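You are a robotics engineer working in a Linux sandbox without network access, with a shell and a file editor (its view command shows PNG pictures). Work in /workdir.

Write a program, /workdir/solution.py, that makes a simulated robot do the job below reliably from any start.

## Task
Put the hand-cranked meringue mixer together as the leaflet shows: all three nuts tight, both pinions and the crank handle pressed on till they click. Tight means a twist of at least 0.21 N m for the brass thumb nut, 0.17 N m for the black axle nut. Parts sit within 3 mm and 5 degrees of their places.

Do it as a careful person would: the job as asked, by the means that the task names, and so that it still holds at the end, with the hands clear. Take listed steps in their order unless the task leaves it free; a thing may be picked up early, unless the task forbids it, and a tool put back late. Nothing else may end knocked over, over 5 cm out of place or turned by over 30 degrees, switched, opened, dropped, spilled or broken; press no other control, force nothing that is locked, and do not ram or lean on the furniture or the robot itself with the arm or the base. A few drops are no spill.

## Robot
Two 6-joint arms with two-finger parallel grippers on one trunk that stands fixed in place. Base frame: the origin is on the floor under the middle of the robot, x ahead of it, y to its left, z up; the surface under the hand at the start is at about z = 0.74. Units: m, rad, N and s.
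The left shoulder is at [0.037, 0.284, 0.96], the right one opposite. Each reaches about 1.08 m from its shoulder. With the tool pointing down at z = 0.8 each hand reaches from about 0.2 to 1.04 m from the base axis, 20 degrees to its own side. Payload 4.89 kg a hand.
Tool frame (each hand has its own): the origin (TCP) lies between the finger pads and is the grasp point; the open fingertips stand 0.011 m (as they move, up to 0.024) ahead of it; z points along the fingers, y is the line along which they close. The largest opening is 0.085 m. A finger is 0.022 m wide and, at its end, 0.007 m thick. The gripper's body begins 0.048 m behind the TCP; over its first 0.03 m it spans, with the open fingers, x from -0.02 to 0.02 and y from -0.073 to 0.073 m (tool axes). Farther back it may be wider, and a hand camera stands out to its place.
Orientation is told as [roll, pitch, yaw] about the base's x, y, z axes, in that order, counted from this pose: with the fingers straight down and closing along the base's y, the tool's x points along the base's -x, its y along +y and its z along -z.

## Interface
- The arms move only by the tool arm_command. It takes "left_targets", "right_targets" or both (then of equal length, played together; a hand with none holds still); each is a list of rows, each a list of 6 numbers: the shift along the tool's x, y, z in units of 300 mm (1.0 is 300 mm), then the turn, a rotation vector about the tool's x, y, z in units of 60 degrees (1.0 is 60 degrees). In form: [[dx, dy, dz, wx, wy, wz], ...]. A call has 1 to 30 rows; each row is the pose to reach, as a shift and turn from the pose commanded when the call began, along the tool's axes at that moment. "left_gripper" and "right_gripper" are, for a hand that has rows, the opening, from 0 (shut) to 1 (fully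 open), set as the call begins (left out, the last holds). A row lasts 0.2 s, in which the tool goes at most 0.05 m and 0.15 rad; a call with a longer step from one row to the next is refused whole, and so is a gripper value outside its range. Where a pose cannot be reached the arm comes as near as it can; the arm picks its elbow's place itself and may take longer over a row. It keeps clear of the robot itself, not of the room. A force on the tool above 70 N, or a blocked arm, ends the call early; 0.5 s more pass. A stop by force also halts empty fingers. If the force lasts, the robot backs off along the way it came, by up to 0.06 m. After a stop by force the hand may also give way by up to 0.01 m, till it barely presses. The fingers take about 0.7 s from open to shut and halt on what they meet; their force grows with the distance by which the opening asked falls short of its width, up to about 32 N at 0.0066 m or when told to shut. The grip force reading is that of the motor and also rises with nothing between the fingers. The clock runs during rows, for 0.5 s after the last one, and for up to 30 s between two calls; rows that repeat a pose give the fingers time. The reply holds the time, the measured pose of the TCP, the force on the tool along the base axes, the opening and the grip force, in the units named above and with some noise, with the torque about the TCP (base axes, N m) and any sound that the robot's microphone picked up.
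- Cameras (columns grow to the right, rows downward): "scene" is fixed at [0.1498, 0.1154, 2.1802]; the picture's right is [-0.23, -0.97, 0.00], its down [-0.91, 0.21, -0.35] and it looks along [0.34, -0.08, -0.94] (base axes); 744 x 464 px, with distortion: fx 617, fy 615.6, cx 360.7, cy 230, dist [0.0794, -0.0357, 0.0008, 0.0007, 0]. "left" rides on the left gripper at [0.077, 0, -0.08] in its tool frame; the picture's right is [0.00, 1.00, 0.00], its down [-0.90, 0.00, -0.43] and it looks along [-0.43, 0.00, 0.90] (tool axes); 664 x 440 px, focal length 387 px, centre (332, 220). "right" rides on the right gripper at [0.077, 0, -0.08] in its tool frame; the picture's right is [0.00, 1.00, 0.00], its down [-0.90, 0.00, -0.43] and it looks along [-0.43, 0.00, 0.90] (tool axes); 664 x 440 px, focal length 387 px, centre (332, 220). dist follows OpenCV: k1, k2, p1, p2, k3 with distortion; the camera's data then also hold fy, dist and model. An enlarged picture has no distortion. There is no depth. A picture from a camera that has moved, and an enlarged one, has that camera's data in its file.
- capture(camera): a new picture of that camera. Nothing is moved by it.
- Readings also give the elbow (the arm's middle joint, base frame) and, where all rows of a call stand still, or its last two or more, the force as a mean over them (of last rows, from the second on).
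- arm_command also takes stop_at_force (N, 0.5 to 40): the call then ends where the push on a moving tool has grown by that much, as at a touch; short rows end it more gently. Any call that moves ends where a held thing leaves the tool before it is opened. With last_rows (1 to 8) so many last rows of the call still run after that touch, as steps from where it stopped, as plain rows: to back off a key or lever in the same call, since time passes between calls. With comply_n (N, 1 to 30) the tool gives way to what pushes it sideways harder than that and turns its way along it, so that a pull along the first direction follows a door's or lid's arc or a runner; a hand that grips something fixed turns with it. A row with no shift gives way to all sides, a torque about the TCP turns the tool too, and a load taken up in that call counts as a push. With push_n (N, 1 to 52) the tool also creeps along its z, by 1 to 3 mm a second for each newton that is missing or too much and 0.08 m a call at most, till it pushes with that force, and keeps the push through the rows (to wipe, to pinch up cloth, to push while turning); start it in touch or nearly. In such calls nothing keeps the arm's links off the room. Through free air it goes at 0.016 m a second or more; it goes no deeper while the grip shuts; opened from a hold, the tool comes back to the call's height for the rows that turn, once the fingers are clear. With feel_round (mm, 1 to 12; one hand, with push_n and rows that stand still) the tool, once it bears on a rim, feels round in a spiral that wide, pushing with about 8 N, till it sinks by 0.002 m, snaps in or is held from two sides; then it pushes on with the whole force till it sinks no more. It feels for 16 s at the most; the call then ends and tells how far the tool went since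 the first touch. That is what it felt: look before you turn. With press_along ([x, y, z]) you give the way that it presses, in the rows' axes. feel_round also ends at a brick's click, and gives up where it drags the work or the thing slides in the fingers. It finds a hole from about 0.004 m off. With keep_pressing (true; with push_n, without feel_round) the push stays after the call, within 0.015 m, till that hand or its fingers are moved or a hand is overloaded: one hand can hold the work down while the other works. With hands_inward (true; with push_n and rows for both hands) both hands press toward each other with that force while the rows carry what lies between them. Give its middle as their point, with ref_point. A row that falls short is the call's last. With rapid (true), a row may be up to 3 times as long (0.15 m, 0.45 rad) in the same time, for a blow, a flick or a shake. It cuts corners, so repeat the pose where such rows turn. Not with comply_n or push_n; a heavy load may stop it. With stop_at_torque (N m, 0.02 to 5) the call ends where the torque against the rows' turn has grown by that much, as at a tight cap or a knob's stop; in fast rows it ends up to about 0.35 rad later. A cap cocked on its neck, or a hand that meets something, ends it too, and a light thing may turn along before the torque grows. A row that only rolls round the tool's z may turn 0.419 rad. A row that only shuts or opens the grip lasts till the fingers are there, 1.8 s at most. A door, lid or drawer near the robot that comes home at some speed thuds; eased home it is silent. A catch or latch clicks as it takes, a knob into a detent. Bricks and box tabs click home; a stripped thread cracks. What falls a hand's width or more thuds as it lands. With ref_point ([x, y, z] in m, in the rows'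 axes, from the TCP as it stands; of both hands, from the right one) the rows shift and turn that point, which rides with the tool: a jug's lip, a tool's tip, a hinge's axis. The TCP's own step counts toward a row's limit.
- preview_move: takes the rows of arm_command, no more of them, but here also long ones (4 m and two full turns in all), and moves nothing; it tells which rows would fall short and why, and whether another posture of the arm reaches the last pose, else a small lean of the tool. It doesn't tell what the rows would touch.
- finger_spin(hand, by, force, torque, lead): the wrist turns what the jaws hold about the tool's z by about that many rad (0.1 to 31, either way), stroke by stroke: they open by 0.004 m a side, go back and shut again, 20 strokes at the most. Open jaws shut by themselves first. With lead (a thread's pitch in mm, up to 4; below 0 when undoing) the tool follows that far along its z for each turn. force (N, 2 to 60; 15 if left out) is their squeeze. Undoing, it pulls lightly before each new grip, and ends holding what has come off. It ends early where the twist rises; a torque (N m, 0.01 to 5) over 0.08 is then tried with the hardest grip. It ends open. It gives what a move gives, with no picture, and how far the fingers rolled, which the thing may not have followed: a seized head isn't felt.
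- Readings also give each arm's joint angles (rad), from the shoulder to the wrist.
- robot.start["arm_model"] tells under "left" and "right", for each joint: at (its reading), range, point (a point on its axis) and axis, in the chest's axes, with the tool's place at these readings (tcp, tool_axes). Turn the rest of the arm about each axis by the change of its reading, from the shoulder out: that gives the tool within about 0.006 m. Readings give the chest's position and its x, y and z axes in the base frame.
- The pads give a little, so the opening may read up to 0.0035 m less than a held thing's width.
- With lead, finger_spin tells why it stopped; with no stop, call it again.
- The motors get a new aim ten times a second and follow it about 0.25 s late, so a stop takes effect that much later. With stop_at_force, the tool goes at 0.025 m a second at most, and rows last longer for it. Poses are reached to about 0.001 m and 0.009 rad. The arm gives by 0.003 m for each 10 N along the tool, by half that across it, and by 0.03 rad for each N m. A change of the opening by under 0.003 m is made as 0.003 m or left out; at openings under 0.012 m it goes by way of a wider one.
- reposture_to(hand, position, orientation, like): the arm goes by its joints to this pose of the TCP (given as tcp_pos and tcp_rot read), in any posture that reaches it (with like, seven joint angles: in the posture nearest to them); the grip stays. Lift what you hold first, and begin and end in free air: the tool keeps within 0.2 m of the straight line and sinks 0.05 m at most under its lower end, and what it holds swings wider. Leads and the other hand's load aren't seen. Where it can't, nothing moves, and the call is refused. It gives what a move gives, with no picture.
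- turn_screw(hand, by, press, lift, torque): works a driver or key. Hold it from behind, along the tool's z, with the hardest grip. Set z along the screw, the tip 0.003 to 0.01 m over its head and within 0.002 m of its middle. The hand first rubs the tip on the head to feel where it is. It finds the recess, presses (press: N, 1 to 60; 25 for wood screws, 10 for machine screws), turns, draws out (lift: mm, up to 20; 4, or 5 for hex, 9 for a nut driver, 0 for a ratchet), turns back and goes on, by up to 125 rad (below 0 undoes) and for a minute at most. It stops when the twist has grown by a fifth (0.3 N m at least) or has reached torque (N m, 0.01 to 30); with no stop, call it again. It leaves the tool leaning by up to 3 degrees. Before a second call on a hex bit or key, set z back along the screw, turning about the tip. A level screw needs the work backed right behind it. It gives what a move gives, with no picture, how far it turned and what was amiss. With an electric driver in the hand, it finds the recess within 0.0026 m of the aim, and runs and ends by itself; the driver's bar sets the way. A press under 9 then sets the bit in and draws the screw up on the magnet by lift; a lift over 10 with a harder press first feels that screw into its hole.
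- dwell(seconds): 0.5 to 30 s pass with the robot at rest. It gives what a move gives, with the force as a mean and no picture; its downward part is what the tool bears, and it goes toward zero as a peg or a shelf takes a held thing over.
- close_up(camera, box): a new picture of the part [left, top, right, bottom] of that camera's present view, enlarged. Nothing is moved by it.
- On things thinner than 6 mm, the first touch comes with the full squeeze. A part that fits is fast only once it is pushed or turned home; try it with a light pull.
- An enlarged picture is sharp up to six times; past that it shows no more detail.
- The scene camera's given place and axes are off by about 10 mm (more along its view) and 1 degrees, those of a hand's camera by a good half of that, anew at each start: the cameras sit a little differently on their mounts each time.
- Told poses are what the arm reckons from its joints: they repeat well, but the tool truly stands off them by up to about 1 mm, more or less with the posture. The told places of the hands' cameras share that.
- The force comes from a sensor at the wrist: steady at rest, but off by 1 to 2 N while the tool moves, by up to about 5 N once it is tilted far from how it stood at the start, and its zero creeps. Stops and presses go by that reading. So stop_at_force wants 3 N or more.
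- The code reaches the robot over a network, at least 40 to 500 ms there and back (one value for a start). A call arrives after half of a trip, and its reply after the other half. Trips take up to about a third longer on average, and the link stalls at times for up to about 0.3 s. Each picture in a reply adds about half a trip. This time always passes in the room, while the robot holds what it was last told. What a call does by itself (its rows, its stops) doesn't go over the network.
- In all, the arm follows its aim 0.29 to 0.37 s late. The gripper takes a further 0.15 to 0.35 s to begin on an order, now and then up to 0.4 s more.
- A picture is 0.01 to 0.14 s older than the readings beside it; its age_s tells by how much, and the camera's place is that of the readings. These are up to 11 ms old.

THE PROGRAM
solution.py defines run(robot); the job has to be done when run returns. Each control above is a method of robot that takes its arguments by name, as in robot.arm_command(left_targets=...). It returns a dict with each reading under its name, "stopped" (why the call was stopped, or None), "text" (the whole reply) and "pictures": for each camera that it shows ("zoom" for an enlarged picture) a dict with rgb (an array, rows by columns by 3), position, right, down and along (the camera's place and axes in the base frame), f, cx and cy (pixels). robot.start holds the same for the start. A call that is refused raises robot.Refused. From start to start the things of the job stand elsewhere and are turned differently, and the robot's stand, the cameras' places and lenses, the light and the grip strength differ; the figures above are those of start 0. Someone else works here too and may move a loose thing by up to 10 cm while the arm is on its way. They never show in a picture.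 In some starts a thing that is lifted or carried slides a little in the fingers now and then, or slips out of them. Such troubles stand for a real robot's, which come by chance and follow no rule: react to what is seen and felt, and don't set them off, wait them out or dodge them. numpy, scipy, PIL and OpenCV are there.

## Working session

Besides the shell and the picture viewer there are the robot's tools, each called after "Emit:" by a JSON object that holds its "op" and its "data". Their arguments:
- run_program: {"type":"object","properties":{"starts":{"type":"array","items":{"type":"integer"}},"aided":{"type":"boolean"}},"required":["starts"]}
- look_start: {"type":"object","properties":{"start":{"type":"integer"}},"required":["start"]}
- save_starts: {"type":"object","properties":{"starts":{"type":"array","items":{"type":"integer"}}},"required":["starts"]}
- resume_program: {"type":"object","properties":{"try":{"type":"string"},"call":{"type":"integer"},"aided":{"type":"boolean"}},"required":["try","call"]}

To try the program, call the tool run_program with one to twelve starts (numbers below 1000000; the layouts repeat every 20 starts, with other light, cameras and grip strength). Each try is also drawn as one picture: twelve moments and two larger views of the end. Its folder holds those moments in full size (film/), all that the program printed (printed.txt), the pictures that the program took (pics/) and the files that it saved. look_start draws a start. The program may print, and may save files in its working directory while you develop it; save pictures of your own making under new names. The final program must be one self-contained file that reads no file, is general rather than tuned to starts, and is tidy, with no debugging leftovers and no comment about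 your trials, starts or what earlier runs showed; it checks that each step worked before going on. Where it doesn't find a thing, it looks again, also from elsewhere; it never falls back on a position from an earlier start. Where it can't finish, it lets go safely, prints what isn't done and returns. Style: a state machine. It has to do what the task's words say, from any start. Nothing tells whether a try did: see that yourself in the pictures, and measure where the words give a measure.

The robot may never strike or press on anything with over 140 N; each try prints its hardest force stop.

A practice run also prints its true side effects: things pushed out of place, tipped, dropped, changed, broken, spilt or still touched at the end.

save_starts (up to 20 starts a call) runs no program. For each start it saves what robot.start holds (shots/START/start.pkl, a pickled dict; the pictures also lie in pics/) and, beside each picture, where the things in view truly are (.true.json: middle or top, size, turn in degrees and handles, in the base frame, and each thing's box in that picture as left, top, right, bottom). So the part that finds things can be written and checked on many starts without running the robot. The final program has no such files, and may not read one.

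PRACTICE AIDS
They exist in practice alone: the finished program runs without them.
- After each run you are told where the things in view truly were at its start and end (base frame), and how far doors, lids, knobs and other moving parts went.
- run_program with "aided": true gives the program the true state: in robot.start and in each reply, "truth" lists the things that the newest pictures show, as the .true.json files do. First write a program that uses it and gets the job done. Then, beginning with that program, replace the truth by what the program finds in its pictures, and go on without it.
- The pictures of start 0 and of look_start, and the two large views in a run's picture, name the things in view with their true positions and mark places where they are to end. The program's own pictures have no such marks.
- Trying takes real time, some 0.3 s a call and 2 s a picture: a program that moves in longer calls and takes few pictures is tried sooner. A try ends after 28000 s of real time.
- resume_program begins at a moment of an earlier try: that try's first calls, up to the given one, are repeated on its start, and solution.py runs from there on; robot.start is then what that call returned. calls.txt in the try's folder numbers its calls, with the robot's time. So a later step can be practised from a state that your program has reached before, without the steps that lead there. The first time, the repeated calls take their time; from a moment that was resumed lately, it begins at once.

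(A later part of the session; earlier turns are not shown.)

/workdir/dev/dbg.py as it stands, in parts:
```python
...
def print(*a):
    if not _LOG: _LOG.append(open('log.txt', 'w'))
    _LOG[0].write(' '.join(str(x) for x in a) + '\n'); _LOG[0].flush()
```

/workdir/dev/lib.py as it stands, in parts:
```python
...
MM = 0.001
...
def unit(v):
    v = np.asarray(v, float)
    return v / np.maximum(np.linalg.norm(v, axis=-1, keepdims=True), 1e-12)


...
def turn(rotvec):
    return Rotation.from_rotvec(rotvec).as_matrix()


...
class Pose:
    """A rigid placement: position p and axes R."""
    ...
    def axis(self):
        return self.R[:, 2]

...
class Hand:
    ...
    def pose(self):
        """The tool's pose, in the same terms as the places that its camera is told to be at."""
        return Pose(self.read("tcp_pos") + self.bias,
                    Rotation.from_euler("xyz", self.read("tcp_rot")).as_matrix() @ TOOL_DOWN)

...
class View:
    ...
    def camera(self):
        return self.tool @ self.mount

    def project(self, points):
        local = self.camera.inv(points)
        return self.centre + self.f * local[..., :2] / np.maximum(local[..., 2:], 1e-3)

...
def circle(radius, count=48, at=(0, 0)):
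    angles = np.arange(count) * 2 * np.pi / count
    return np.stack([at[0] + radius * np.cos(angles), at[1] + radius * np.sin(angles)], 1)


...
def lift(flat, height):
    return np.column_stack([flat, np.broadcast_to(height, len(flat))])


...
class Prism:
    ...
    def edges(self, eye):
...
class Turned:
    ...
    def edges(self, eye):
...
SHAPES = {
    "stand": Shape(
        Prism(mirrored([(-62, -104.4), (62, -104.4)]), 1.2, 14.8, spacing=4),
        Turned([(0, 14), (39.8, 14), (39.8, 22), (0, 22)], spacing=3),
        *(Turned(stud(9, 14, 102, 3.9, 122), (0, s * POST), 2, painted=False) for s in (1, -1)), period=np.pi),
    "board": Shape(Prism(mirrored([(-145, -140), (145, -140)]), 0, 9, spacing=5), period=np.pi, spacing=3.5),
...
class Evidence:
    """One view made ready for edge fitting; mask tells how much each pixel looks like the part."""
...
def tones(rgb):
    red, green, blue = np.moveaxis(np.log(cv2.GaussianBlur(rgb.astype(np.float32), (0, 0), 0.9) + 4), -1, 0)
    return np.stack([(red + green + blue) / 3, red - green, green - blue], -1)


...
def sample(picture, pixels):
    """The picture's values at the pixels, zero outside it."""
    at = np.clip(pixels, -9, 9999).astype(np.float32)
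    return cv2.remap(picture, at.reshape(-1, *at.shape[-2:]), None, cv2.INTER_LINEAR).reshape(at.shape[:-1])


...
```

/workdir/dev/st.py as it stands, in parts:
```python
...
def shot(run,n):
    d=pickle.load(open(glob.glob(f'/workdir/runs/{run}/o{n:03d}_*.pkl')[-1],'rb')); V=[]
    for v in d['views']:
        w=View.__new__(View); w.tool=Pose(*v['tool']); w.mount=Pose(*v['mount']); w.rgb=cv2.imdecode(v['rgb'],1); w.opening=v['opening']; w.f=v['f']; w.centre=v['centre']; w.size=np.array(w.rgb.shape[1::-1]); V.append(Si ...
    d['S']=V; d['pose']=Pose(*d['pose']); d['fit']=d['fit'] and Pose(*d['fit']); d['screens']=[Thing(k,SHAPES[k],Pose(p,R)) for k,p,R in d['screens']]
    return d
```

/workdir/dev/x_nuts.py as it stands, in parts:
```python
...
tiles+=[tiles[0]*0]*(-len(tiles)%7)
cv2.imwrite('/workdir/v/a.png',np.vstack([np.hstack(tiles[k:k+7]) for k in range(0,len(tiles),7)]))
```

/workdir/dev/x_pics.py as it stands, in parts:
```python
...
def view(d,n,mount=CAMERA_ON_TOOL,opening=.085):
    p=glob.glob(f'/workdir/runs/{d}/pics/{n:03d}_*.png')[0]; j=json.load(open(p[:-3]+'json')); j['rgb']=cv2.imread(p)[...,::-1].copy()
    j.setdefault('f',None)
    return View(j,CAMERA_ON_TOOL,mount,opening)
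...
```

```bash
cd /workdir; cat dev/s8_job.py
```

```text
# ---------------------------------------------------------------- the job

@dataclass(frozen=True)
class Step:
    """A part's way onto its host (mm): it meets its guide at entry above the seat and stops at rest above it."""
    kind: str
    host: int
    seat: tuple
    entry: float
    rest: float = 0.0
    torque: float = 0.0
    lead: float = 0.0
    pressed: bool = False


# Hosts are counted as the mixer grows: the stand is 0, the first step's part 1.
STAND, BRIDGE, BEATERS, GEAR = 0, 3, (6, 7), 11
STEPS = (
    Step("ring", STAND, (0, 0, 16), 6),
    Step("bowl", STAND, (0, 0, 22), 10),
    Step("bridge", STAND, (0, 0, 102), 20),
    *(Step("thumb nut", STAND, (0, y, 110), 12, 8.2, torque=0.36, lead=1.25) for y in (-POST, POST)),
    *(Step("beater", BRIDGE, (0, y, -70), 78) for y in (SOCKET, -SOCKET)),
    *(Step("pinion", beater, (0, 0, 87.5), 11, 1.7, pressed=True) for beater in BEATERS),
    Step("spacer", BRIDGE, (AXLE, 0, 8), 48),
    Step("gear", BRIDGE, (AXLE, 0, 21), 35),
    Step("washer", BRIDGE, (AXLE, 0, 44), 12),
    Step("cap nut", BRIDGE, (AXLE, 0, 47), 9, 6.6, torque=0.3, lead=1.0),
    Step("handle", GEAR, (CRANK, 0, 8), 20, 1.6, pressed=True),
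)
TABLE = 0.74
HOVER = 0.045
PATIENCE, SEARCHES = 14, 8
TURNS_A_CALL = 2.7


def tour(hand, offset):
    """Tool poses from which one camera sees its half of the table and, aslant, the leaflet."""
    poses = []
    for yaw, lean, distance, target in ((0, -0.7, 0.42, (0.85, 0, 0.14)), (-0.9, -0.3, 0.4, (0.8, 0, 0.04)),
                                        (-1.5, 0, 0.38, (0.74, 0, 0.04)), (0, 0, 0.36, (0.78, 0, 0.04)),
                                        (0.9, -0.3, 0.38, (0.78, -0.03 * hand.side, 0.04)),
                                        (0, -0.35, 0.42, (0.82, 0, 0.06))):
        R = tool_axes(yaw * hand.side, lean)
        line = R @ CAMERA_ON_TOOL.R @ (0, -np.sin(0.1), np.cos(0.1))
        poses.append(Pose(Z * TABLE + target - line * distance - R @ CAMERA_ON_TOOL.p, R))
    for x, y in ((0.76, 0.34), (0.63, 0.18), (0.5, 0.36), (0.37, 0.2)):
        poses.append(Pose((x, y * hand.side, TABLE + 0.3), tool_axes()))
    return [Pose(pose.p + offset[:3], turn(Z * offset[3]) @ pose.R) for pose in poses]


class State(Enum):
    SURVEY = auto()
    FIND = auto()
    RAKE = auto()
    PICK = auto()
    CARRY = auto()
    SEAT = auto()
    SET_DOWN = auto()
    CHECK = auto()
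    TIGHTEN = auto()
    PRESS = auto()
    ADVANCE = auto()
    RECOVER = auto()
    GIVE_UP = auto()
    PARK = auto()
    END = auto()


class Job:
    """The state machine: each state is the method of its name, and returns the next state."""

    def __init__(self, robot):
        readings = dict(robot.start)
        self.hands = [Hand(robot, name, readings) for name in ("left", "right")]
        self.hand, self.bench = self.hands[0], Bench(TABLE)
        self.done = self.surveys = self.troubles = self.searches = self.attempts = 0
        self.part = self.grasp = self.trouble = None
        self.lost, self.misses = True, []
        self.random = np.random.default_rng(0)

    def run(self):
        state = State.SURVEY
        while state is not State.END:
            try:
                state = getattr(self, state.name.lower())()
            except SETBACKS as trouble:
                print(f"Setback: {trouble}.")
                self.trouble, self.troubles = trouble, self.troubles + 1
                state = State.RECOVER if self.troubles <= PATIENCE else State.GIVE_UP

    # ------------------------------------------------------------ what the states share

    @property
    def step(self):
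        return STEPS[self.done]

    @property
    def host(self):
        return self.bench.mixer[self.step.host]

    @property
    def placed(self):
        return len(self.bench.mixer) > self.done + 1

    def seat_pose(self, above=0.0):
        """The present step's seat, or a pose so many mm above it."""
        pose = self.host.pose
        return Pose(pose(np.array(self.step.seat) * MM) + Z * above * MM, standing(pose).R)

    def height(self):
        """How far the part in the fingers is above the place where it comes to rest."""
        return (self.hand.carried.pose.p - self.seat_pose(self.step.rest).p)[2]

    def doubt(self, tool):
        """A cost for being like the grasps that missed, and one by chance, so that a step is retried in other ways."""
        alike = sum(norm(tool.p - old.p) < 0.02 and np.trace(tool.R.T @ old.R) > 2.85 for old in self.misses)
        return 2 * alike + self.random.uniform(0, 0.4 * self.troubles)

    def obstacles(self, without=None):
        return Obstacles(self.hand, self.bench, [t for t in self.bench.things if t is not without])

    def use(self, hand):
        """Changes to a hand; the other one gets out of its way."""
        if hand is not self.hand:
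            self.travel(parking(self.hand))
            self.hand = hand

    def travel(self, goal, gently=False):
        """Goes round what is known to a pose; gently, it feels along the last leg, allowing for the sensor's drift."""
        hand = self.hand
        legs = self.obstacles().route(goal, hand.load, 0.022 if hand.load else 0.04)
        last = legs.pop() + [goal] if gently else []
        reply = hand.play(sum(legs, []) + [goal] * (0 if gently else 1))
        if last and not (reply and reply["stopped"]):
            drift = 5 * angle_between(hand.pose.axis, goal.axis) + 2 * norm(rotvec(goal.R @ hand.pose.R.T))
            reply = hand.play(last, stop_at_force=7 + min(drift, 10))
        self.check_load()
        if reply["stopped"]:
            raise Lost(f"the {hand.name} hand was stopped on its way: {reply['stopped']}")
        if norm(hand.pose.p - goal.p) > 0.008:
            raise Trouble(f"the {hand.name} hand did not get to {goal.p.round(3)}")

    def check_load(self):
        hand = self.hand
        if hand.load and hand.opening < max(0.4 * GRIPS[hand.load.kind].width - 1, 0.7) * MM:
            kind, hand.load = hand.load.kind, None
            raise Lost(f"the {kind} slipped out of the fingers")

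    def sight(self, point=None, radius=1.0):
        return Sight(self.hand.look(point, radius), self.hand.tone)

    def screens(self, sights, point, radius, without):
        eyes = [sight.view.camera.p for sight in sights]
        return self.bench.screens(eyes, point, radius, [without]) + [self.hand.carried] * bool(self.hand.load)

    def look_again(self, thing, spring, point=None, radius=None):
        """A new fit of a thing that should be where it is thought to be."""
        point = thing.heart if point is None else point
        radius = radius or thing.shape.paint_reach + 0.008
        sight = self.sight(point, radius)
        return refit(thing.kind, thing.pose, sight, self.screens([sight], point, 1.5 * radius, thing), spring)

    def look_at_load(self):
        """Measures how the part lies in the fingers."""
        hand, part = self.hand, self.hand.carried
        sight = self.sight(part.heart, part.shape.paint_reach + 0.006)
        tool = sight.view.tool
        fit = fit_in_hand(part.kind, tool @ hand.taken, sight)
        if not fit.as_expected:
            raise Askew(f"cannot make out how the {part.kind} lies in the fingers")
        hand.load.pose = tool.inv @ fit.pose
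        slid = norm(hand.load.heart - hand.taken(part.shape.heart))
        if slid > 3 * MM or hand.load.pose.axis @ hand.taken.axis < 0.997:
            hand.taken = hand.load.pose

    def look_at_host(self):
        """Measures where the part's guide is; where the fingers hide it, the mixer's frame tells."""
        guide, frame = self.seat_pose(min(self.step.entry, 20)).p, self.bench.mixer[min(self.step.host, BRIDGE)]
        for thing, point, radius in ((self.host, guide, max(0.045, 1.4 * SHAPES[self.step.kind].paint_reach)),
                                     (frame, frame.heart, 0.115)):
            loose = {"beater": (0.02, 0.02, 0.01), "gear": (0.01, 0.01, 0.2)}.get(thing.kind, (0.002, 0.002, 0.03))
            spring = stiffness((0.003, 0.003, 0.0005), loose, lever=thing.heart - thing.pose.p)
            fit = self.look_again(thing, spring, point, radius)
            if fit.as_expected and fit.count > 30:
                if thing.kind in ("stand", "bridge"):
                    self.bench.move_mixer(thing.pose, fit.pose)
                else:
                    thing.pose = fit.pose
                return
        raise Lost(f"the {self.host.kind} is not where it was")

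    def look_at_crank(self):
        """Sees where the crank pin is, since the gear is free to go round."""
        gear = self.bench.mixer[GEAR]
        self.hand.grip(FULL_OPENING)
        if poses := lookouts(self.bench, self.hand, gear):
            self.travel(poses[0])
            fit = self.look_again(gear, stiffness((0.002, 0.002, 0.0005), (0.01, 0.01, 0.1)))
            gear.pose = fit.pose if fit.as_expected else gear.pose

    def sits(self, pose):
        """Whether a part at this pose is on its seat, or no higher than where it comes to rest."""
        step, seat, heart = self.step, self.seat_pose(), SHAPES[self.step.kind].heart
        off, tilt = (pose(heart) - seat(heart)) / MM, 0.06 if step.kind in ("ring", "bowl") else 0.13
        turned = step.kind == "bridge" and angle_between(pose.R[:, 0], seat.R[:, 0]) > tilt
        return norm(off[:2]) < 2.8 and -3.5 < off[2] < step.rest + 3 and pose.axis[2] > np.cos(tilt) and not turned

    def let_go(self):
        """Opens the fingers and draws them back, clear of the part."""
        hand, part = self.hand, self.hand.carried
        hand.grip(max(release_opening(part.kind), hand.opening + 8 * MM))
        hand.load, self.part = None, Thing(part.kind, part.shape, part.pose, 1 * MM)
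        self.bench.loose.append(self.part)
        self.withdraw(self.part)

    def put_down(self):
        """Lowers the part till it bears on whatever is under it, and lets go."""
        over_table = self.hand.carried.points[:, 2].min() - self.bench.table
        self.hand.shift(-Z * (over_table + 0.017), step=0.002, stop_at_force=4)
        self.let_go()

    def withdraw(self, thing):
        hand = self.hand
        behind = -hand.pose.inv(thing.points)[:, 2].min() if thing.kind != "bridge" else 0.0
        hand.retreat(max(HOVER, behind + fingertip(hand.opening) + 0.012), (-hand.pose.axis, Z))

    def come_down_on(self, thing, tip, opening):
        """Brings the upright tool down over a part of the mixer till the fingertips are at this point."""
        obstacles = self.obstacles(thing)
        tools = [Pose(tip + Z * fingertip(opening), tool_axes(yaw)) for yaw in np.arange(-4, 5) * np.pi / 8]
        tool = min(tools, key=lambda t: obstacles.crowding(t, opening) + 3 * yaw_cost(t.R))
        self.hand.grip(opening)
        self.travel(tool.shifted(Z * 0.025), gently=True)
        self.hand.move(tool.shifted(Z * 0.02))
        return tool

    # ------------------------------------------------------------ the states

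    def survey(self):
        """Looks the whole table over with both cameras, which the first round also calibrates."""
        bench, carrier = self.bench, self.hand
        self.searches += 1
        if self.searches > SEARCHES:
            return State.GIVE_UP
        offset = self.random.uniform(-1, 1, 4) * (0.04, 0.06, 0.02, 0.4) * bool(self.surveys)
        self.surveys += 1
        if self.surveys == 1:
            self.hand = self.hands[1]
        views, features = [], []
        for hand in sorted(self.hands, key=lambda h: h is not carrier):
            self.use(hand)
            if not hand.load:
                hand.grip(FULL_OPENING)
            taken = []
            for pose in tour(hand, offset):
                if self.obstacles().can_reach(pose, hand.load):
                    self.travel(pose)
                    taken.append((hand.look(), hand.carried))
            if bench.leaflet is None:
                features.append(hand.calibrate([view for view, _ in taken]))
            views += [(hand, view, load) for view, load in taken]
        if features:
            bench.leaflet = find_leaflet(np.concatenate(features), TABLE)
        sights = [Sight(view, hand.tone, [bench.leaflet] + [load] * bool(load)) for hand, view, load in views]
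        if features:
            bench.find_edges(sights)
        waiting = STEPS[len(bench.mixer[1:]) + bool(carrier.load):]
        seat = self.seat_pose(self.step.rest).p[2] if bench.mixer else bench.table
        bench.take_stock(sights, [step.kind for step in waiting], seat)
        self.lost = False
        if carrier.load:
            self.use(carrier)
        return self.resume()

    def resume(self):
        """The state that takes the present step on from where it stands."""
        if self.hand.load:
            return State.CARRY
        if not self.placed:
            return State.FIND
        return State.TIGHTEN if self.step.torque else State.PRESS if self.step.pressed else State.ADVANCE

    def find(self):
        """Looks closely at the next part and its neighbours from two sides, and chooses a grasp."""
        bench, kind = self.bench, self.step.kind
        parts = sorted((t for t in bench.loose if t.kind == kind), key=lambda t: (t is not self.part, -t.pose.axis[2]))
        if not parts:
            raise Lost(f"no {kind} is to be seen")
        if self.step.host == GEAR:
            self.look_at_crank()
        part = self.part = parts[-1] if self.troubles % 3 == 2 else parts[0]
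        side = part.heart[1] - bench.mixer[STAND].pose.p[1] + 0.06 * self.hand.side
        hands = sorted(self.hands, key=lambda hand: -hand.side * side)
        hand, poses = next(((h, p) for h in hands if (p := lookouts(bench, h, part))), (None, None))
        if hand is None:
            bench.refuted.append((kind, part.heart))
            raise Lost(f"there is no place to see the {kind} from")
        self.use(hand)
        hand.grip(FULL_OPENING)
        sights = {thing: [] for thing in (*bench.neighbours(part), part)}
        for pose in poses:
            self.travel(pose)
            for thing in sights:
                sights[thing].append(self.sight(thing.heart, thing.shape.paint_reach + 0.014))
        for thing, pair in sights.items():
            screens = self.screens(pair, thing.heart, thing.shape.paint_reach, thing)
            fit = recognise(thing.kind, thing.pose, pair, screens)
            if fit and fit.sound:
                thing.pose, thing.margin = fit.pose, 0.8 * MM
            elif thing is part:
                bench.refuted.append((kind, part.heart))
                raise Lost(f"the {kind} is not where it was")
        if GRIPS[kind].reversible and part.pose.axis[2] < 0:
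            part.pose = part.pose @ Pose(Z * part.shape.height, turn(X * np.pi))
        if self.sits(part.pose):
            return self.accept(part.pose)
        return self.choose_grasp(sorted(hands, key=lambda h: h is not hand))

    def choose_grasp(self, hands):
        """Plans the grasp, with the first of the hands unless the other does it much better."""
        plans, step = [], self.step
        self.attempts += 1
        if self.attempts % 5 == 0:
            raise Trouble(f"the {step.kind} has been taken up several times to no avail")
        for hand in hands:
            spots = self.bench.free_spots(hand, self.part, self.part.heart)
            cost, grasp = plan_grasp(self.bench, hand, self.part, self.seat_pose(step.rest + 1.5), step.entry * MM,
                                     spots, self.doubt)
            plans.append((cost + 1.5 * len(plans), hand, grasp))
            if cost < 3:
                break
        cost, hand, self.grasp = min(plans, key=lambda plan: plan[0])
        if cost == np.inf:
            return State.RAKE
        self.use(hand)
        return State.PICK

    def rake(self):
        """Draws a part that the fingers cannot get round into the open."""
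        for hand in sorted(self.hands, key=lambda h: h is not self.hand):
            _, tool, stroke = plan_rake(self.bench, hand, self.part, self.doubt)
            if tool:
                self.use(hand)
                hand.grip(0)
                self.travel(tool.shifted(-tool.axis * HOVER), gently=True)
                if not hand.move(tool, step=0.005, stop_at_force=5)["stopped"]:
                    hand.shift(stroke, step=0.005, stop_at_force=10)
                break
        raise Lost(f"there was no room to grasp the {self.step.kind}")

    def pick(self):
        """Looks once more from just above the part, takes it and lifts it clear."""
        hand, part, grasp, grip = self.hand, self.part, self.grasp, GRIPS[self.part.kind]
        back = -grasp.tool.axis * HOVER
        self.misses.append(grasp.tool)
        hand.grip(grasp.opening)
        self.travel(grasp.tool.shifted(back), gently=True)
        fit = self.look_again(part, stiffness(0.002, (0.03, 0.03, 0.03), lever=part.heart - part.pose.p))
        moved = fit.pose(part.shape.heart) - part.heart
        if not fit.as_expected or norm(moved) > 5 * MM:
            raise Trouble(f"the {part.kind} has moved")
        tool = grasp.tool.shifted(moved * (1, 1, 0))
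        hand.move(tool.shifted(back * 0.9), rest=1)
        touched = hand.move(tool, step=0.005, stop_at_force=5)["stopped"]
        if (tool.p - hand.pose.p) @ tool.axis > 3 * MM:
            raise Trouble(f"the fingers met something on their way to the {part.kind}")
        short = grasp.held.p[2] - fingertip(grip.width * MM)
        if grip.thin and short > 0 and not touched:
            hand.shift(tool.axis * (short + 4 * MM), step=0.001, stop_at_force=4)
        elif touched and not grip.thin:
            hand.shift(-tool.axis * 0.8 * MM, rest=1)
        held = hand.pose.inv @ tool @ grasp.held
        hand.grip((grip.width - 2.5) * MM if grip.thin else 0)
        if not -5.5 < hand.opening / MM - grip.width < 4.5:
            hand.grip(grasp.opening)
            raise Trouble(f"the fingers did not shut on the {part.kind} as they should")
        centred, tipping = held.shifted(Y * (grasp.held.p - held.p)), turn(X * np.sign(held.p[1]) * grip.flare)
        hand.taken = centred.turned_about(Z * pad_middle(hand.opening), tipping)
        hand.load = Thing(part.kind, part.shape, hand.taken)
        self.bench.loose.remove(part)
        self.misses.pop()
        hand.shift(Z * (0.05 if part.kind == "beater" else 0.03), step=0.008, rest=3, opening=0)
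        self.check_load()
        self.look_at_load()
        return State.CARRY

    def carry(self):
        """Brings the part over its seat and lines it up by what the camera shows of both."""
        hand, step = self.hand, self.step
        cost, tool = onto_seat(self.obstacles(), hand.load, self.seat_pose(step.rest + 1.5), step.entry * MM)
        if cost == np.inf:
            return State.SET_DOWN
        self.travel(tool.shifted(Z * (step.entry - step.rest + 11) * MM), gently=True)
        for tolerance in (0.025, 0.025, 0.04, 0.06, 0.06):
            self.look_at_load()
            self.look_at_host()
            tool = lined_up(hand.pose, hand.load, self.seat_pose(step.entry + 12))
            if norm((tool.p - hand.pose.p)[:2]) < 1.5 * MM and norm(rotvec(tool.R @ hand.pose.R.T)) < tolerance:
                return State.SEAT
            if onto_seat(self.obstacles(), hand.load, self.seat_pose(step.rest + 1.5), step.entry * MM)[0] == np.inf:
                return State.SET_DOWN
            self.travel(tool)
        raise Trouble(f"the {step.kind} does not line up with its seat")

    def seat(self):
        """Lowers the part till it bears, feeling for the way in where it catches, and lets go."""
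        hand, step = self.hand, self.step
        hand.snaps = 0
        hand.move(lined_up(hand.pose, hand.load, self.seat_pose(step.entry + 4)), step=0.004)
        hand.move(lined_up(hand.pose, hand.load, self.seat_pose(step.entry + 3)))
        slack = min(4.5, 0.55 * (step.entry - step.rest))
        for force, feel in ((4, 0), (7, 0), (6, 3), (9, 0), (6, 5)):
            if feel:
                down = [float(v) for v in -Z @ hand.pose.R]
                felt = hand.play([hand.pose] * 2, push_n=9, feel_round=feel, press_along=down)["stopped"] or ""
                slack += 1.5 * ("two sides" in felt)
            hand.shift(-Z * (self.height() + 4 * MM), step=0.003, stop_at_force=force)
            self.check_load()
            if force == 7 and self.height() > slack * MM:
                with suppress(Askew):
                    self.look_at_load()
            if self.height() < slack * MM:
                self.let_go()
                return State.CHECK
        raise Trouble(f"the {step.kind} sticks {self.height() / MM:.0f} mm above its seat")

    def set_down(self):
        """Stands the part on a bare place, to take it anew."""
        hand = self.hand
        spots = self.bench.free_spots(hand, hand.load, hand.carried.heart)
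        tool = onto_table(self.obstacles(), hand.load, spots)[1]
        if tool is None:
            raise Trouble(f"there is no room to set the {hand.load.kind} down")
        ground = (tool @ hand.load.pose)(hand.load.shape.corners)[:, 2].min()
        self.travel(tool.shifted(Z * 0.025), gently=True)
        with suppress(Askew):
            self.look_at_load()
        hand.move(resting(hand.pose.R, hand.load, hand.carried.heart, ground + 0.008), step=0.01)
        self.put_down()
        return State.SURVEY if self.lost else State.FIND

    def check(self):
        """Looks whether the part has stayed on its seat; in doubt, and for the bowl's tilt, it takes two views."""
        part, step = self.part, self.step
        part.pose = Pose(self.seat_pose(step.rest).p, standing(part.pose).R)
        if part.kind == "bowl":
            return State.FIND
        fit = self.look_again(part, stiffness((0.001, 0.001, 0.003), (0.05, 0.05, 0.1), lever=part.heart - part.pose.p))
        return self.accept(fit.pose) if fit.sound and self.sits(fit.pose) else State.FIND

    def accept(self, pose):
        """Counts the part as one of the mixer's."""
        part, seat = self.part, self.seat_pose(self.step.rest)
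        part.pose, part.margin = Pose(seat.p, seat.R if part.kind == "bridge" else standing(pose).R), 0.5 * MM
        self.bench.loose.remove(part)
        self.bench.mixer.append(part)
        return self.resume()

    def tighten(self):
        """Spins the nut down till the twist is reached, and looks whether it is down."""
        hand, step, nut = self.hand, self.step, self.bench.mixer[-1]
        opening = release_opening(step.kind)
        reach_on_shutting = fingertip(GRIPS[step.kind].width * MM) - fingertip(opening)
        tool = self.come_down_on(nut, nut.pose.p + Z * (4 * MM + reach_on_shutting), opening)
        if hand.move(tool, step=0.004, stop_at_force=5)["stopped"]:
            raise Lost(f"the fingers met something on their way to the {step.kind}")
        thread = nut.pose.p[2] - self.seat_pose().p[2]
        for calls in range(1, 7):
            reply = hand.call("finger_spin", hand=hand.name, by=25, force=15, torque=step.torque, lead=step.lead)
            if reply["stopped"]:
                break
            sunk = min(calls * TURNS_A_CALL * step.lead * MM, thread)
            hand.move(Pose(tool.p - Z * sunk, hand.pose.R), step=0.004, stop_at_force=5)
        self.withdraw(nut)
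        height = self.measure_height(nut)
        if "torque asked" not in (reply["stopped"] or "") or height > 0.6 * step.rest * MM:
            raise Trouble(f"the {step.kind} is not tight")
        return State.ADVANCE

    def press(self):
        """Presses the part on with the fingertips, harder and harder till it clicks."""
        hand, part = self.hand, self.bench.mixer[-1]
        if not hand.snaps:
            tool = self.come_down_on(part, part.pose(Z * part.shape.height), 0.011 if part.kind == "pinion" else 0.0)
            if not hand.move(tool.shifted(-Z * 0.009), step=0.003, stop_at_force=4)["stopped"]:
                self.unseat()
            for force in (12, 20, 28, 36, 44, 52):
                if not hand.snaps:
                    hand.play([hand.pose] * 8, push_n=force)
            hand.shift(Z * 0.012, step=0.004, rest=0)
            hand.grip(0.04)
            self.withdraw(part)
        if self.measure_height(part) > 4.5 * MM or not hand.snaps:
            raise Trouble(f"the {part.kind} has not clicked on")
        return State.ADVANCE

    def measure_height(self, part):
        """How far the part that was placed last is above its seat."""
        self.look_at_host()
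        part.pose = Pose(self.seat_pose().p, part.pose.R)
        fit = self.look_again(part, stiffness((0.0004, 0.0004, 0.005), (0.02, 0.02, 0.3)))
        if not fit.as_expected:
            self.unseat()
        part.pose = Pose([*part.pose.p[:2], max(fit.pose.p[2], part.pose.p[2])], standing(fit.pose).R)
        return part.pose.p[2] - self.seat_pose().p[2]

    def unseat(self):
        """The part that was placed last has gone from its seat, and counts as loose again."""
        self.bench.loose.append(self.bench.mixer.pop())
        raise Trouble(f"the {self.step.kind} is no longer on its seat")

    def advance(self):
        """Goes on to the next step."""
        self.done, self.part, self.misses = self.done + 1, None, []
        self.troubles = self.searches = self.attempts = 0
        return State.FIND if self.done < len(STEPS) else State.PARK

    def recover(self):
        """Backs out into free air and takes the step up again; a load is set down rather than taken on a survey."""
        with suppress(Trouble):
            self.back_out()
        self.use(next((hand for hand in self.hands if hand.load), self.hand))
        was_lost, self.lost = self.lost, self.lost or isinstance(self.trouble, Lost)
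        if self.hand.load and not was_lost and (isinstance(self.trouble, (Lost, Askew)) or self.troubles % 3 == 0):
            return State.SET_DOWN
        return State.SURVEY if self.lost else self.resume()

    def back_out(self):
        """Draws the hand back, and up till it and its load are over the mixer's parts nearby."""
        hand = self.hand
        if not hand.load and hand.pose.p[2] < self.bench.table + 0.25:
            hand.retreat(HOVER, (-hand.pose.axis, Z))
        near = [t for t in self.bench.mixer if norm((t.points - hand.pose.p)[:, :2]).min() < 0.08]
        top = max([t.points[:, 2].max() for t in near], default=self.bench.table + BOARD)
        lowest = hand.carried.points[:, 2].min() if hand.load else hand.pose.p[2] - 0.03
        if lowest < top + 0.015:
            hand.retreat(top + 0.02 - lowest, [Z])

    def give_up(self):
        """Tells what is left, and sets down what is held: on a bare place, or failing that where it is."""
        print("Not done: " + ", ".join(step.kind for step in STEPS[self.done:]) + ".")
        with suppress(*SETBACKS):
            self.back_out()
        for hand, release in itertools.product(self.hands, (self.set_down, self.put_down)):
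            if hand.load:
                with suppress(*SETBACKS):
                    self.use(hand)
                    release()
        return State.PARK

    def park(self):
        """Takes both hands clear of the work."""
        for self.hand in sorted(self.hands, key=lambda hand: hand is not self.hand):
            with suppress(*SETBACKS):
                self.travel(parking(self.hand))
        if self.done == len(STEPS):
            print("The mixer is assembled.")
        return State.END


def run(robot):
    Job(robot).run()
```

```bash
cd /workdir; cat dev/s5_fit.py; cat dev/trace.py
```

```text
# ---------------------------------------------------------------- fitting shapes to pictures

def fingertip(opening):
    """How far the fingertips stand ahead of the TCP."""
    return float(np.interp(opening, [0, 0.015, 0.03, 0.045, 0.065, 0.085],
                           [0.024, 0.0243, 0.0235, 0.0217, 0.0175, 0.011]))


def pad_middle(opening):
    """How far ahead of the TCP the pads bear on a part."""
    return fingertip(opening) - 0.008


def behind_fingers(view, points):
    """Which points the hand's own fingers hide from its camera."""
    eye = view.tool.inv(view.camera.p)
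    sight = view.tool.inv(points) - eye
    tip, half = fingertip(view.opening), view.opening / 2
    hidden = np.zeros(len(points), bool)
    for width, inner, outer, front in ((0.012, -0.0005, 0.009, 0.001), (0.009, 0.004, 0.0145, -0.005),
                                       (0.021, -0.003, 0.03, -0.036)):
        for s in (1, -1):
            box = np.array([[-width, s * (half + inner), -0.1], [width, s * (half + outer), tip + front]])
            crossings = (box[:, None] - eye) / np.where(sight == 0, 1e-9, sight)
            hidden |= crossings.min(0).max(1) < np.minimum(crossings.max(0).min(1), 0.995)
    return hidden


@dataclass
class Fit:
    """A shape's pose, with the shares of its edges and of its colour that the pictures bear out."""
    pose: Pose
    support: float
    count: int
    colour: float = 1.0

    @property
    def merit(self):
        return (self.support - 0.5) * np.sqrt(self.count)

    @property
    def sound(self):
        return self.support > 0.56 and self.support + 0.8 * self.colour > 0.8

    @property
    def likely(self):
        return self.sound or (self.support > 0.38 and self.colour > 0.7)

    @property
    def as_expected(self):
        """Good enough for a thing that was known to be there, which shade may have robbed of its colour."""
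        return self.likely or self.support > 0.56


class Evidence:
    """One view made ready for edge fitting; mask tells how much each pixel looks like the part."""

    def __init__(self, view, mask=None, screens=()):
        self.view, self.screens = view, screens
        logs = np.log(view.rgb.astype(np.float32) + 12)
        colour = logs @ np.float32([[0.33, 1.3, 0.45], [0.33, -1.3, 0.45], [0.33, 0, -0.9]])
        self.layers = np.dstack([colour, np.zeros_like(logs[..., 0]) if mask is None else mask.astype(np.float32)])
        self.masked, self.blurred = mask is not None, {}

    def visible(self, points):
        """Which points are in the picture, and behind neither the fingers nor a screen."""
        view = self.view
        seen = view.shows(view.project(points), 4) & ~behind_fingers(view, points)
        for screen in self.screens:
            local = screen.pose.inv(points[seen])
            rays = unit(screen.pose.inv(view.camera.p) - local)
            seen[seen] = ~screen.shape.blocks(local, rays, int(screen.shape.reach / (0.8 * MM)), 1)
        return seen

    def edges(self, shape, pose):
        """The shape's edges that this view can see, in the shape's own axes."""
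        found = shape.edges(pose.inv(self.view.camera.p))
        seen = self.visible(pose(found[0]))
        return [column[seen] for column in found]

    def profiles(self, pixels, normals, stride, outline):
        """Edge strength at 25 stations across each edge."""
        blur = float(max(0.8, np.round(stride * 1.5) / 2))
        if blur not in self.blurred:
            self.blurred[blur] = cv2.GaussianBlur(self.layers, (0, 0), blur)
        stations = np.arange(-14, 15) * stride
        tangents = normals[:, ::-1] * (1, -1)
        samples = 0
        for aside in (-2, 0, 2):
            at = (pixels + tangents * aside * blur)[:, None] + normals[:, None] * stations[:, None]
            samples = samples + cv2.remap(self.blurred[blur], at.astype(np.float32), None, cv2.INTER_LINEAR,
                                          borderMode=cv2.BORDER_REPLICATE) / 3
        change = samples[:, 4:] - samples[:, :-4] + samples[:, 3:-1] - samples[:, 1:-3]
        strength = norm(change[..., :3])
        strength = strength / (strength + 0.15)
        if self.masked:
            leaving = np.clip(0.3 - change[..., 3], 0.08, 1.3)
            strength *= np.where(outline[:, None], leaving, 1)
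        return strength


def edge_offsets(evidence, edges, pose, span):
    """For each model edge the offset to the picture's edge, its strength, and its gradient by the pose."""
    view = evidence.view
    points, tangents, outward, outline = edges
    world = pose(points)
    pixels, scale = view.project(world), view.f / view.depth(world)
    across = unit(np.cross(tangents @ pose.R.T, world - view.camera.p))
    across *= np.sign(np.sum(across * (outward @ pose.R.T), 1))[:, None]
    normals = unit((across @ view.camera.R)[:, :2])
    stride = max(0.6, float(np.median(scale)) * span / 12)
    strength = evidence.profiles(pixels, normals, stride, outline)
    stations = np.arange(-12, 13)
    peaks = np.zeros_like(strength)
    middle = strength[:, 1:-1]
    peaks[:, 1:-1] = middle * ((middle >= strength[:, :-2]) & (middle > strength[:, 2:]))
    best = np.clip(np.argmax(peaks * np.exp(-(stations / 11) ** 2), 1), 1, 23)
    a, b, c = (strength[np.arange(len(best)), best + k] for k in (-1, 0, 1))
    station = stations[best] + np.clip((a - c) / np.minimum(2 * (a + c - 2 * b), -1e-6), -0.5, 0.5)
    gradient = np.hstack([across, np.cross(world - pose.p, across)])
    return station * stride / scale, peaks[np.arange(len(best)), best], gradient, stride * 12 / np.median(scale)


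def fit_shape(shape, pose, evidence, spans=(3, 2, 1.2, 0.7), prior=None):
    """Pulls a shape onto the edges in the pictures; prior is (pose, 6 x 6 information) or None."""
    for span in spans:
        edges = [e.edges(shape, pose) for e in evidence]
        if sum(len(e[0]) for e in edges) < 20:
            return Fit(pose, 0.0, 1)
        for _ in range(3):
            found = [edge_offsets(e, seen, pose, span * MM) for e, seen in zip(evidence, edges) if len(seen[0])]
            offsets, strengths, gradients = (np.concatenate(c) for c in list(zip(*found))[:3])
            scale = max(f[3] for f in found) / 5
            damping = np.diag([1.0] * 3 + [shape.reach ** 2] * 3) * 0.02 / scale ** 2
            pull, spring, step = np.zeros(6), np.zeros((6, 6)), np.zeros(6)
            if prior is not None:
                spring = prior[1]
                pull = spring @ np.concatenate([prior[0].p - pose.p, rotvec(prior[0].R @ pose.R.T)])
            for loosen in (2.5, 1.6, 1, 1):
                weights = strengths / (1 + ((offsets - gradients @ step) / (scale * loosen)) ** 2) ** 2
                weighted = gradients.T * weights / (3 * scale) ** 2
                step = np.linalg.solve(weighted @ gradients + spring + damping, weighted @ offsets + pull)
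            pose = pose.nudged(step)
    misses = (offsets - gradients @ step) / (scale * 1.6)
    return Fit(pose, float(np.mean(np.minimum(strengths / 0.4, 1) * np.exp(-misses ** 2))), len(misses))


def stiffness(shift, tilt, axes=np.eye(3), lever=np.zeros(3)):
    """The information matrix of a pose known to these spreads along the axes, about a point off its origin."""
    change = np.kron(np.eye(2), axes.T)
    change[:3, 3:] = axes.T @ np.cross(np.eye(3), lever).T
    return change.T @ np.diag(1 / np.concatenate([np.ones(3) * shift, np.ones(3) * tilt]) ** 2) @ change


# ======================================================= dev trace
import builtins, os, traceback
_N = [0]
def _f(v): return np.round(np.asarray(v) * 1000, 1).tolist()
def _overlay(tag, view, kind, pose, screens=()):
    _N[0] += 1
    im = np.clip(view.rgb * 1.3, 0, 255).astype(np.uint8).copy()
    e = Evidence(view, None, screens).edges(SHAPES[kind], pose)
    for q, o in zip(view.project(pose(e[0])), e[3]):
        cv2.circle(im, (int(round(q[0] * 16)), int(round(q[1] * 16))), 18, (0, 255, 0) if o else (255, 0, 255), -1, cv2.LINE_AA, 4)
    name = f'o{_N[0]:03d}_{tag}_{kind.replace(" ", "")}'
    cv2.imwrite(name + '.jpg', im[::-1, ::-1, ::-1], [cv2.IMWRITE_JPEG_QUALITY, 80])
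    return name
def _pk(view): return dict(rgb=cv2.imencode('.png', view.rgb)[1], f=view.f, centre=view.centre, tool=(view.tool.p, view.tool.R), mount=(view.mount.p, view.mount.R), opening=view.opening)
def _ts(things): return [(t.kind, t.pose.p, t.pose.R) for t in things]
def _delta(kind, a, b): return f'd={_f(b(SHAPES[kind].heart) - a(SHAPES[kind].heart))} r={np.degrees(rotvec(b.R @ a.R.T)).round(1).tolist()}'
_JOB = []
_refit = refit
def refit(kind, pose, sight, screens, spring):
    fit = _refit(kind, pose, sight, screens, spring)
    n = _overlay('ref', sight.view, kind, fit.pose, screens)
    dump(n, dict(kind=kind, pose=(pose.p, pose.R), fit=(fit.pose.p, fit.pose.R), views=[_pk(sight.view)], screens=_ts(screens), spring=spring, tone=_JOB[0].hand.tone))
    print(f'    {n} s={fit.support:.2f} c={fit.colour:.2f} n={fit.count} {_delta(kind, pose, fit.pose)}')
    return fit
_inhand = fit_in_hand
def fit_in_hand(kind, pose, sight):
    fit = _inhand(kind, pose, sight); t = sight.view.tool.inv
    n = _overlay('hand', sight.view, kind, fit.pose)
    dump(n, dict(kind=kind, pose=(pose.p, pose.R), fit=(fit.pose.p, fit.pose.R), views=[_pk(sight.view)], screens=[], tone=_JOB[0].hand.tone))
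    print(f'    {n} s={fit.support:.2f} c={fit.colour:.2f} n={fit.count} {_delta(kind, t @ pose, t @ fit.pose)} heart={_f((t @ fit.pose)(SHAPES[kind].heart))} pitch={np.degrees(pitch_of(t @ fit.pose)):.1f} o={sight.view.opening}')
    return fit
_recognise = recognise
def recognise(kind, guess, sights, screens=(), polish=2):
    fit = _recognise(kind, guess, sights, screens, polish)
    if polish == 2:
        n = [_overlay('find', s.view, kind, fit.pose if fit else guess, screens) for s in sights][0]
        dump(n, dict(kind=kind, pose=(guess.p, guess.R), fit=fit and (fit.pose.p, fit.pose.R), views=[_pk(s.view) for s in sights], screens=_ts(screens), tone=_JOB[0].hand.tone))
        print(f'    {n} ' + (f's={fit.support:.2f} c={fit.colour:.2f} n={fit.count} at={_f(fit.pose(SHAPES[kind].middle))} tilt={np.degrees(angle_between(fit.pose.axis, Z)):.0f} {_delta(kind, guess, fit.pose).split(" r=")[0]}' if fit else 'None'))
    return fit
_call = Hand.call
_CALLS = [0]
def _traced_call(self, control, **a):
    _CALLS[0] += 1
    r = _call(self, control, **a)
    extra = [l for l in r['text'].split('\n') if l.startswith(('heard', 'fingers rolled', 'strokes', 'felt', 'feel'))]
    opts = {k: v for k, v in a.items() if k in ('stop_at_force', 'push_n', 'feel_round')}
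    if r.get('stopped') or extra or 'push_n' in a or a.get('stop_at_force', 7) != 7:
        print(f"    #{_CALLS[0]} {control} {opts} p={_f(self.pose.p)} F={self.read('contact_force').tolist()} o={self.opening} {(r.get('stopped') or '')[:70]} {extra or ''}" + (f" load={_f(self.carried.pose.p - _JOB[0].seat_pose(_JOB[0].step.rest).p)}" if self.load and _JOB[0].bench.mixer else ''))
        if 'feel_round' in a: print('      ', [l for l in r['text'].split('\n') if not l.startswith(('left', 'right', 'chest', 'clock'))])
    return r
Hand.call = _traced_call
_TROUBLES = []
def _wrap(name):
    inner = getattr(Job, name)
    def outer(self):
        _JOB[:] = [self]; t0 = time.process_time()
        print(f"[{self.hand.readings['clock']:.0f}s #{_CALLS[0]}] {name.upper()} {STEPS[min(self.done, 13)].kind} ({self.done}) {self.hand.name}")
        if name == 'find':
            dump(f'state{_CALLS[0]:04d}', _state(self))
        try:
            out = inner(self)
        except Exception as t:
            print('  !!', type(t).__name__, t if isinstance(t, Trouble) else traceback.format_exc()); _TROUBLES.append(f'{self.done}:{name}: {str(t)[:60]}'); raise
        if name == 'survey':
            print('    table', round(self.bench.table, 4), self.bench.area.round(2).tolist(), [_f(h.told_mount.p - CAMERA_ON_TOOL.p) for h in self.hands], 'stand', _f(self.bench.mixer[0].pose.p), round(np.degrees(heading(self.bench.mixer[0].pose.R[:, 0])), 1), [(t.kind, _f(t.heart)[:2]) for t in self.bench.loose])
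        if name == 'find' and out is State.PICK:
            g = self.grasp; print(f'    grasp {self.hand.name} pitch={np.degrees(g.style[0]):.0f} lean={np.degrees(angle_between(g.tool.axis, -Z)):.0f} yaw={np.degrees(heading(np.cross(g.tool.R[:, 1], Z))):.0f} h={_f(g.style[1:3])} o={g.opening} cpu={time.process_time() - t0:.0f}')
        return out
    setattr(Job, name, outer)
def _state(J):
    B = J.bench; L = B.leaflet
    return dict(done=J.done, hand=J.hand.name, table=B.table, bare=B.bare, leaflet=(L.shape.solids[0].loop, L.shape.height, L.pose.p, L.pose.R),
                groups={g: [(t.kind, t.pose.p, t.pose.R, t.margin) for t in getattr(B, g)] for g in ('fittings', 'mixer', 'loose')},
                hands=[(h.mount.p, h.mount.R, h.bias, h.tone) for h in J.hands], told=[h.told_mount.p for h in J.hands], area=B.area)
def _restore(J, d):
    B = J.bench; J.done, J.surveys, B.table, B.bare = d['done'], 1, d['table'], d['bare']
    loop, h, p, R = d['leaflet']; B.leaflet = Thing('leaflet', Shape(Prism(loop / MM, 0, h / MM, spacing=8), spacing=8), Pose(p, R))
    for g, L in d['groups'].items(): setattr(B, g, [Thing(k, SHAPES[k], Pose(p, R), m) for k, p, R, m in L])
    for hand, (p, R, bias, tone) in zip(J.hands, d['hands']):
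        hand.mount, hand.bias, hand.tone = Pose(p, R), bias, tone
        if hand.name == d['hand']: J.hand = hand
    for hand, p in zip(J.hands, d.get('told', [])): hand.told_mount = Pose(p, CAMERA_ON_TOOL.R)
    B.area = d.get('area', B.area)
for _s in State:
    if _s is not State.END: _wrap(_s.name.lower())
def run(robot):
    t0 = time.time(); J = Job(robot)
    try:
        J.run()
    except Exception:
        builtins.print(traceback.format_exc()[-900:])
    builtins.print(f'done {J.done}/14 real {time.time() - t0:.0f}s cpu {time.process_time():.0f}s', _TROUBLES[:8], len(_TROUBLES))
```

```bash
cd /workdir/dev; cat st.py; cat > a.py <<'E'
from st import *
tiles=[]
for run,n in (('014_start41',22),('023_start61',23),('023_start67',36),('015_start60',40),('029_start77',11),('029_start77',14)):
    fs=sorted(glob.glob(f'/workdir/runs/{run}/o{n:03d}_*.pkl'))
    d=shot(run,n)
    row=[]
    for s in d['S']:
        im=np.clip(s.view.rgb*1.3,0,255).astype(np.uint8).copy()
        e=Evidence(s.view).edges(SHAPES['thumb nut'],d['fit'])
        for q in s.view.project(d['fit'](e[0])): cv2.circle(im,(int(q[0]),int(q[1])),1,(0,255,0),-1)
        im=cv2.resize(im[::-1,::-1],(330,260)); cv2.putText(im,f'{run} {n} z={d["fit"].p[2]:.4f} ax={d["fit"].axis[2]:.2f}',(2,14),0,.42,(255,255,0),1)
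        row.append(im)
    while len(row)<2: row.append(np.zeros_like(row[0]))
    tiles.append(np.hstack(row[:2]))
cv2.imwrite('/workdir/v/a.png',np.vstack([np.hstack(tiles[i:i+2]) for i in (0,2,4)])[...,::-1])
E
python3 a.py
```

```text
from col import *
import time
src=open('/workdir/dev/trace.py').read()
exec(src[src.index('def _restore'):src.index('for _s in State')])
class Fake:
    class Refused(Exception): pass
def job(run,n):
    d=glob.glob(f'/workdir/runs/{run}')[-1]; s=int(d.split('start')[1])%20
    r=Fake(); r.start=pickle.load(open(f'/workdir/shots/{s}/start.pkl','rb')); J=Job(r); _restore(J,pickle.load(open(f'{d}/state{n:04d}.pkl','rb')))
    for h in J.hands: put(h,parking(h))
    return J
def put(h,p,o=None):
    h.readings[h.name+'_tcp_pos']=p.p-h.bias; h.readings[h.name+'_tcp_rot']=Rotation.from_matrix(p.R@TOOL_DOWN).as_euler('xyz')
    if o is not None: h.readings[h.name+'_opening']=o
def shot(run,n):
    d=pickle.load(open(glob.glob(f'/workdir/runs/{run}/o{n:03d}_*.pkl')[-1],'rb')); V=[]
    for v in d['views']:
        w=View.__new__(View); w.tool=Pose(*v['tool']); w.mount=Pose(*v['mount']); w.rgb=cv2.imdecode(v['rgb'],1); w.opening=v['opening']; w.f=v['f']; w.centre=v['centre']; w.size=np.array(w.rgb.shape[1::-1]); V.append(Sight(w,d['tone']))
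    d['S']=V; d['pose']=Pose(*d['pose']); d['fit']=d['fit'] and Pose(*d['fit']); d['screens']=[Thing(k,SHAPES[k],Pose(p,R)) for k,p,R in d['screens']]
    return d
```

View /workdir/v/a.png

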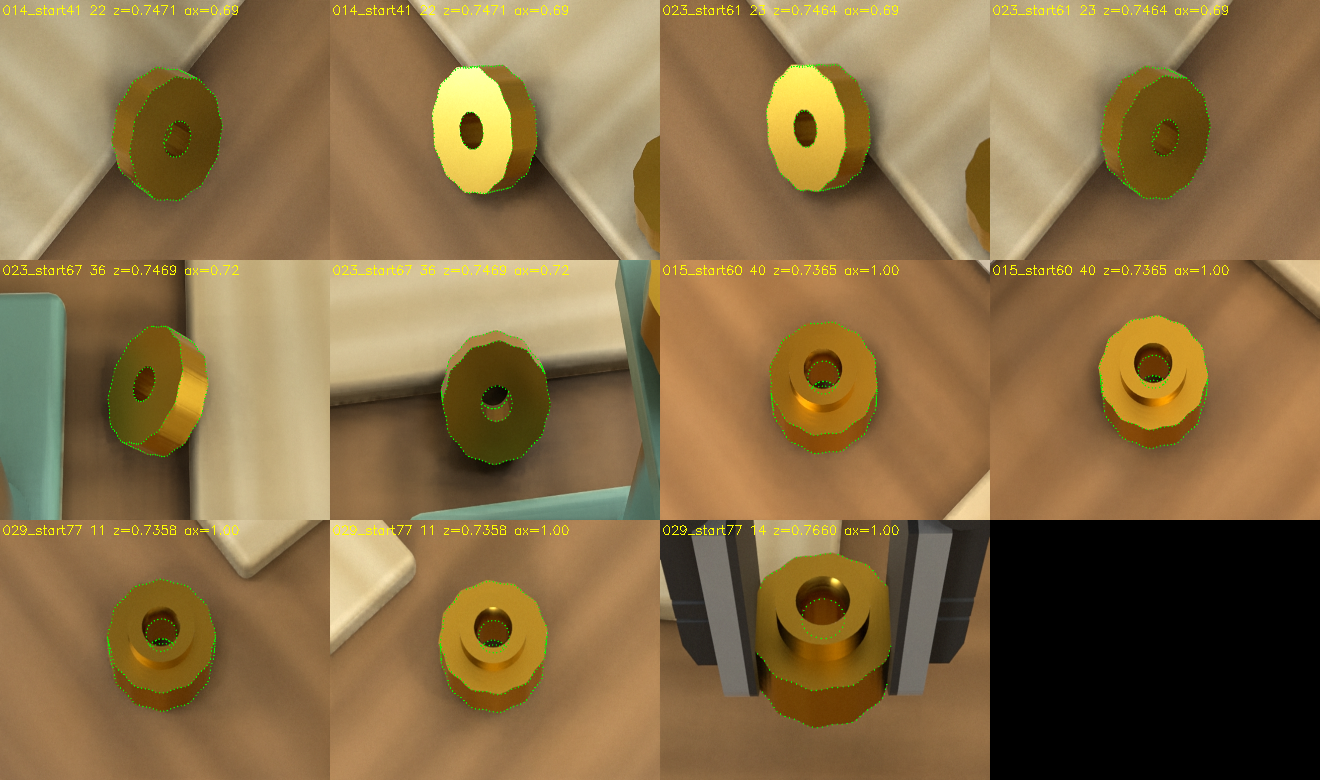

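```bash
cd /workdir/dev; cat > a.py <<'E'
from st import *
def contrast(pose,s):
    eye=pose.inv(s.view.camera.p); ang=np.degrees(np.arccos(-unit(eye)[2]))
    arc=circle(MM,36); arc=arc[arc@unit(eye[:2])>.5*MM]
    flank,face,wheel=sample(s.tones[0],s.view.project(pose([lift(arc*9,2*MM),lift(arc*7,0),lift(arc*12,4*MM)])))
    return ang,np.abs(flank-face).mean(),np.abs(flank-wheel).mean(),np.minimum(np.abs(flank-face),np.abs(flank-wheel)).mean()
rows={}
for f in sorted(glob.glob('/workdir/runs/0[12][3459]_*/o*_thumbnut.pkl')):
    run,n=f.split('/')[-2],int(f.split('/')[-1][1:4]); tag=f.split('_')[-2]
    if run[:3] in('013','025'): continue
    d=shot(run,n)
    if d['fit'] is None: continue
    inv=(run.startswith('029') and 11<=n<=19) or (run=='015_start60' and 40<=n<=57)
    fl=d['fit']@Pose(Z*.018,turn(X*np.pi))
    for s in d['S']:
        a,c1,c2,c3=contrast(fl,s)
        if 12<a<75: rows.setdefault((tag,inv),[]).append((round(float(c3),3),round(float(c1),2),round(float(c2),2),round(a),run[:3]+run[9:],n))
for k,v in rows.items():
    c=np.array([x[0] for x in v]); print(k,len(v),np.percentile(c,[0,50,90,99,100]).round(3)); print('   ',sorted(v)[::(1 if k[1] else -1)][:9])
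E
time python3 a.py
```

```text
('find', False) 165 [0.002 0.01  0.019 0.028 0.044]
    [(0.044, 0.07, 0.06, 28, '02368', 47), (0.029, 0.05, 0.04, 30, '02368', 44), (0.028, 0.05, 0.05, 36, '02361', 23), (0.027, 0.03, 0.06, 38, '02365', 38), (0.026, 0.04, 0.04, 28, '02361', 71), (0.025, 0.06, 0.04, 29, '02368', 44), (0.022, 0.06, 0.03, 30, '01963', 28), (0.022, 0.04, 0.03, 28, '01982', 32), (0.022, 0.03, 0.04, 29, '01976', 34)]
('ref', False) 215 [0.005 0.018 0.027 0.045 0.079]
    [(0.079, 0.12, 0.4, 30, '02479', 25), (0.059, 0.09, 0.07, 30, '02368', 53), (0.046, 0.07, 0.07, 29, '02474', 42), (0.042, 0.05, 0.09, 28, '02475', 46), (0.037, 0.05, 0.07, 30, '02474', 40), (0.037, 0.05, 0.06, 29, '02361', 79), (0.034, 0.05, 0.05, 29, '02368', 46), (0.033, 0.04, 0.05, 30, '01441', 46), (0.032, 0.06, 0.07, 28, '02475', 44)]
('hand', False) 170 [0.008 0.059 0.077 0.095 0.108]
    [(0.108, 0.25, 0.17, 41, '02364', 41), (0.096, 0.16, 0.13, 43, '02479', 38), (0.094, 0.28, 0.19, 42, '01456', 34), (0.093, 0.11, 0.15, 39, '02367', 47), (0.092, 0.1, 0.21, 35, '01963', 32), (0.088, 0.19, 0.16, 43, '01462', 37), (0.084, 0.18, 0.12, 43, '01589', 35), (0.084, 0.1, 0.15, 38, '01959', 42), (0.081, 0.1, 0.14, 39, '01546', 51)]
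('find', True) 7 [0.164 0.466 0.75  0.814 0.821]
    [(0.164, 0.2, 0.19, 28, '01560', 54), (0.341, 0.54, 0.41, 64, '01560', 47), (0.417, 0.45, 0.43, 28, '01560', 40), (0.466, 0.49, 0.47, 28, '02977', 11), (0.645, 0.73, 0.65, 28, '02977', 11), (0.703, 0.78, 0.7, 28, '01560', 54), (0.821, 0.9, 0.82, 28, '01560', 40)]
('ref', True) 8 [0.104 0.478 0.691 0.758 0.765]
    [(0.104, 0.13, 0.33, 30, '01560', 46), (0.209, 0.23, 0.23, 30, '02977', 19), (0.356, 0.85, 0.39, 47, '01560', 53), (0.473, 0.56, 0.48, 28, '01560', 57), (0.484, 0.59, 0.48, 30, '01560', 42), (0.604, 0.71, 0.6, 32, '02977', 17), (0.659, 0.75, 0.66, 33, '02977', 13), (0.765, 0.97, 0.77, 47, '01560', 49)]
('hand', True) 6 [0.595 0.772 0.82  0.82  0.82 ]
    [(0.595, 0.93, 0.6, 42, '01560', 44), (0.699, 0.99, 0.7, 43, '02977', 14), (0.728, 1.24, 0.73, 57, '01560', 51), (0.817, 1.25, 0.82, 57, '01560', 50), (0.82, 1.09, 0.82, 42, '01560', 43), (0.82, 1.1, 0.82, 43, '02977', 15)]
real	0m23.205s
user	0m21.876s
sys	0m0.913s
```

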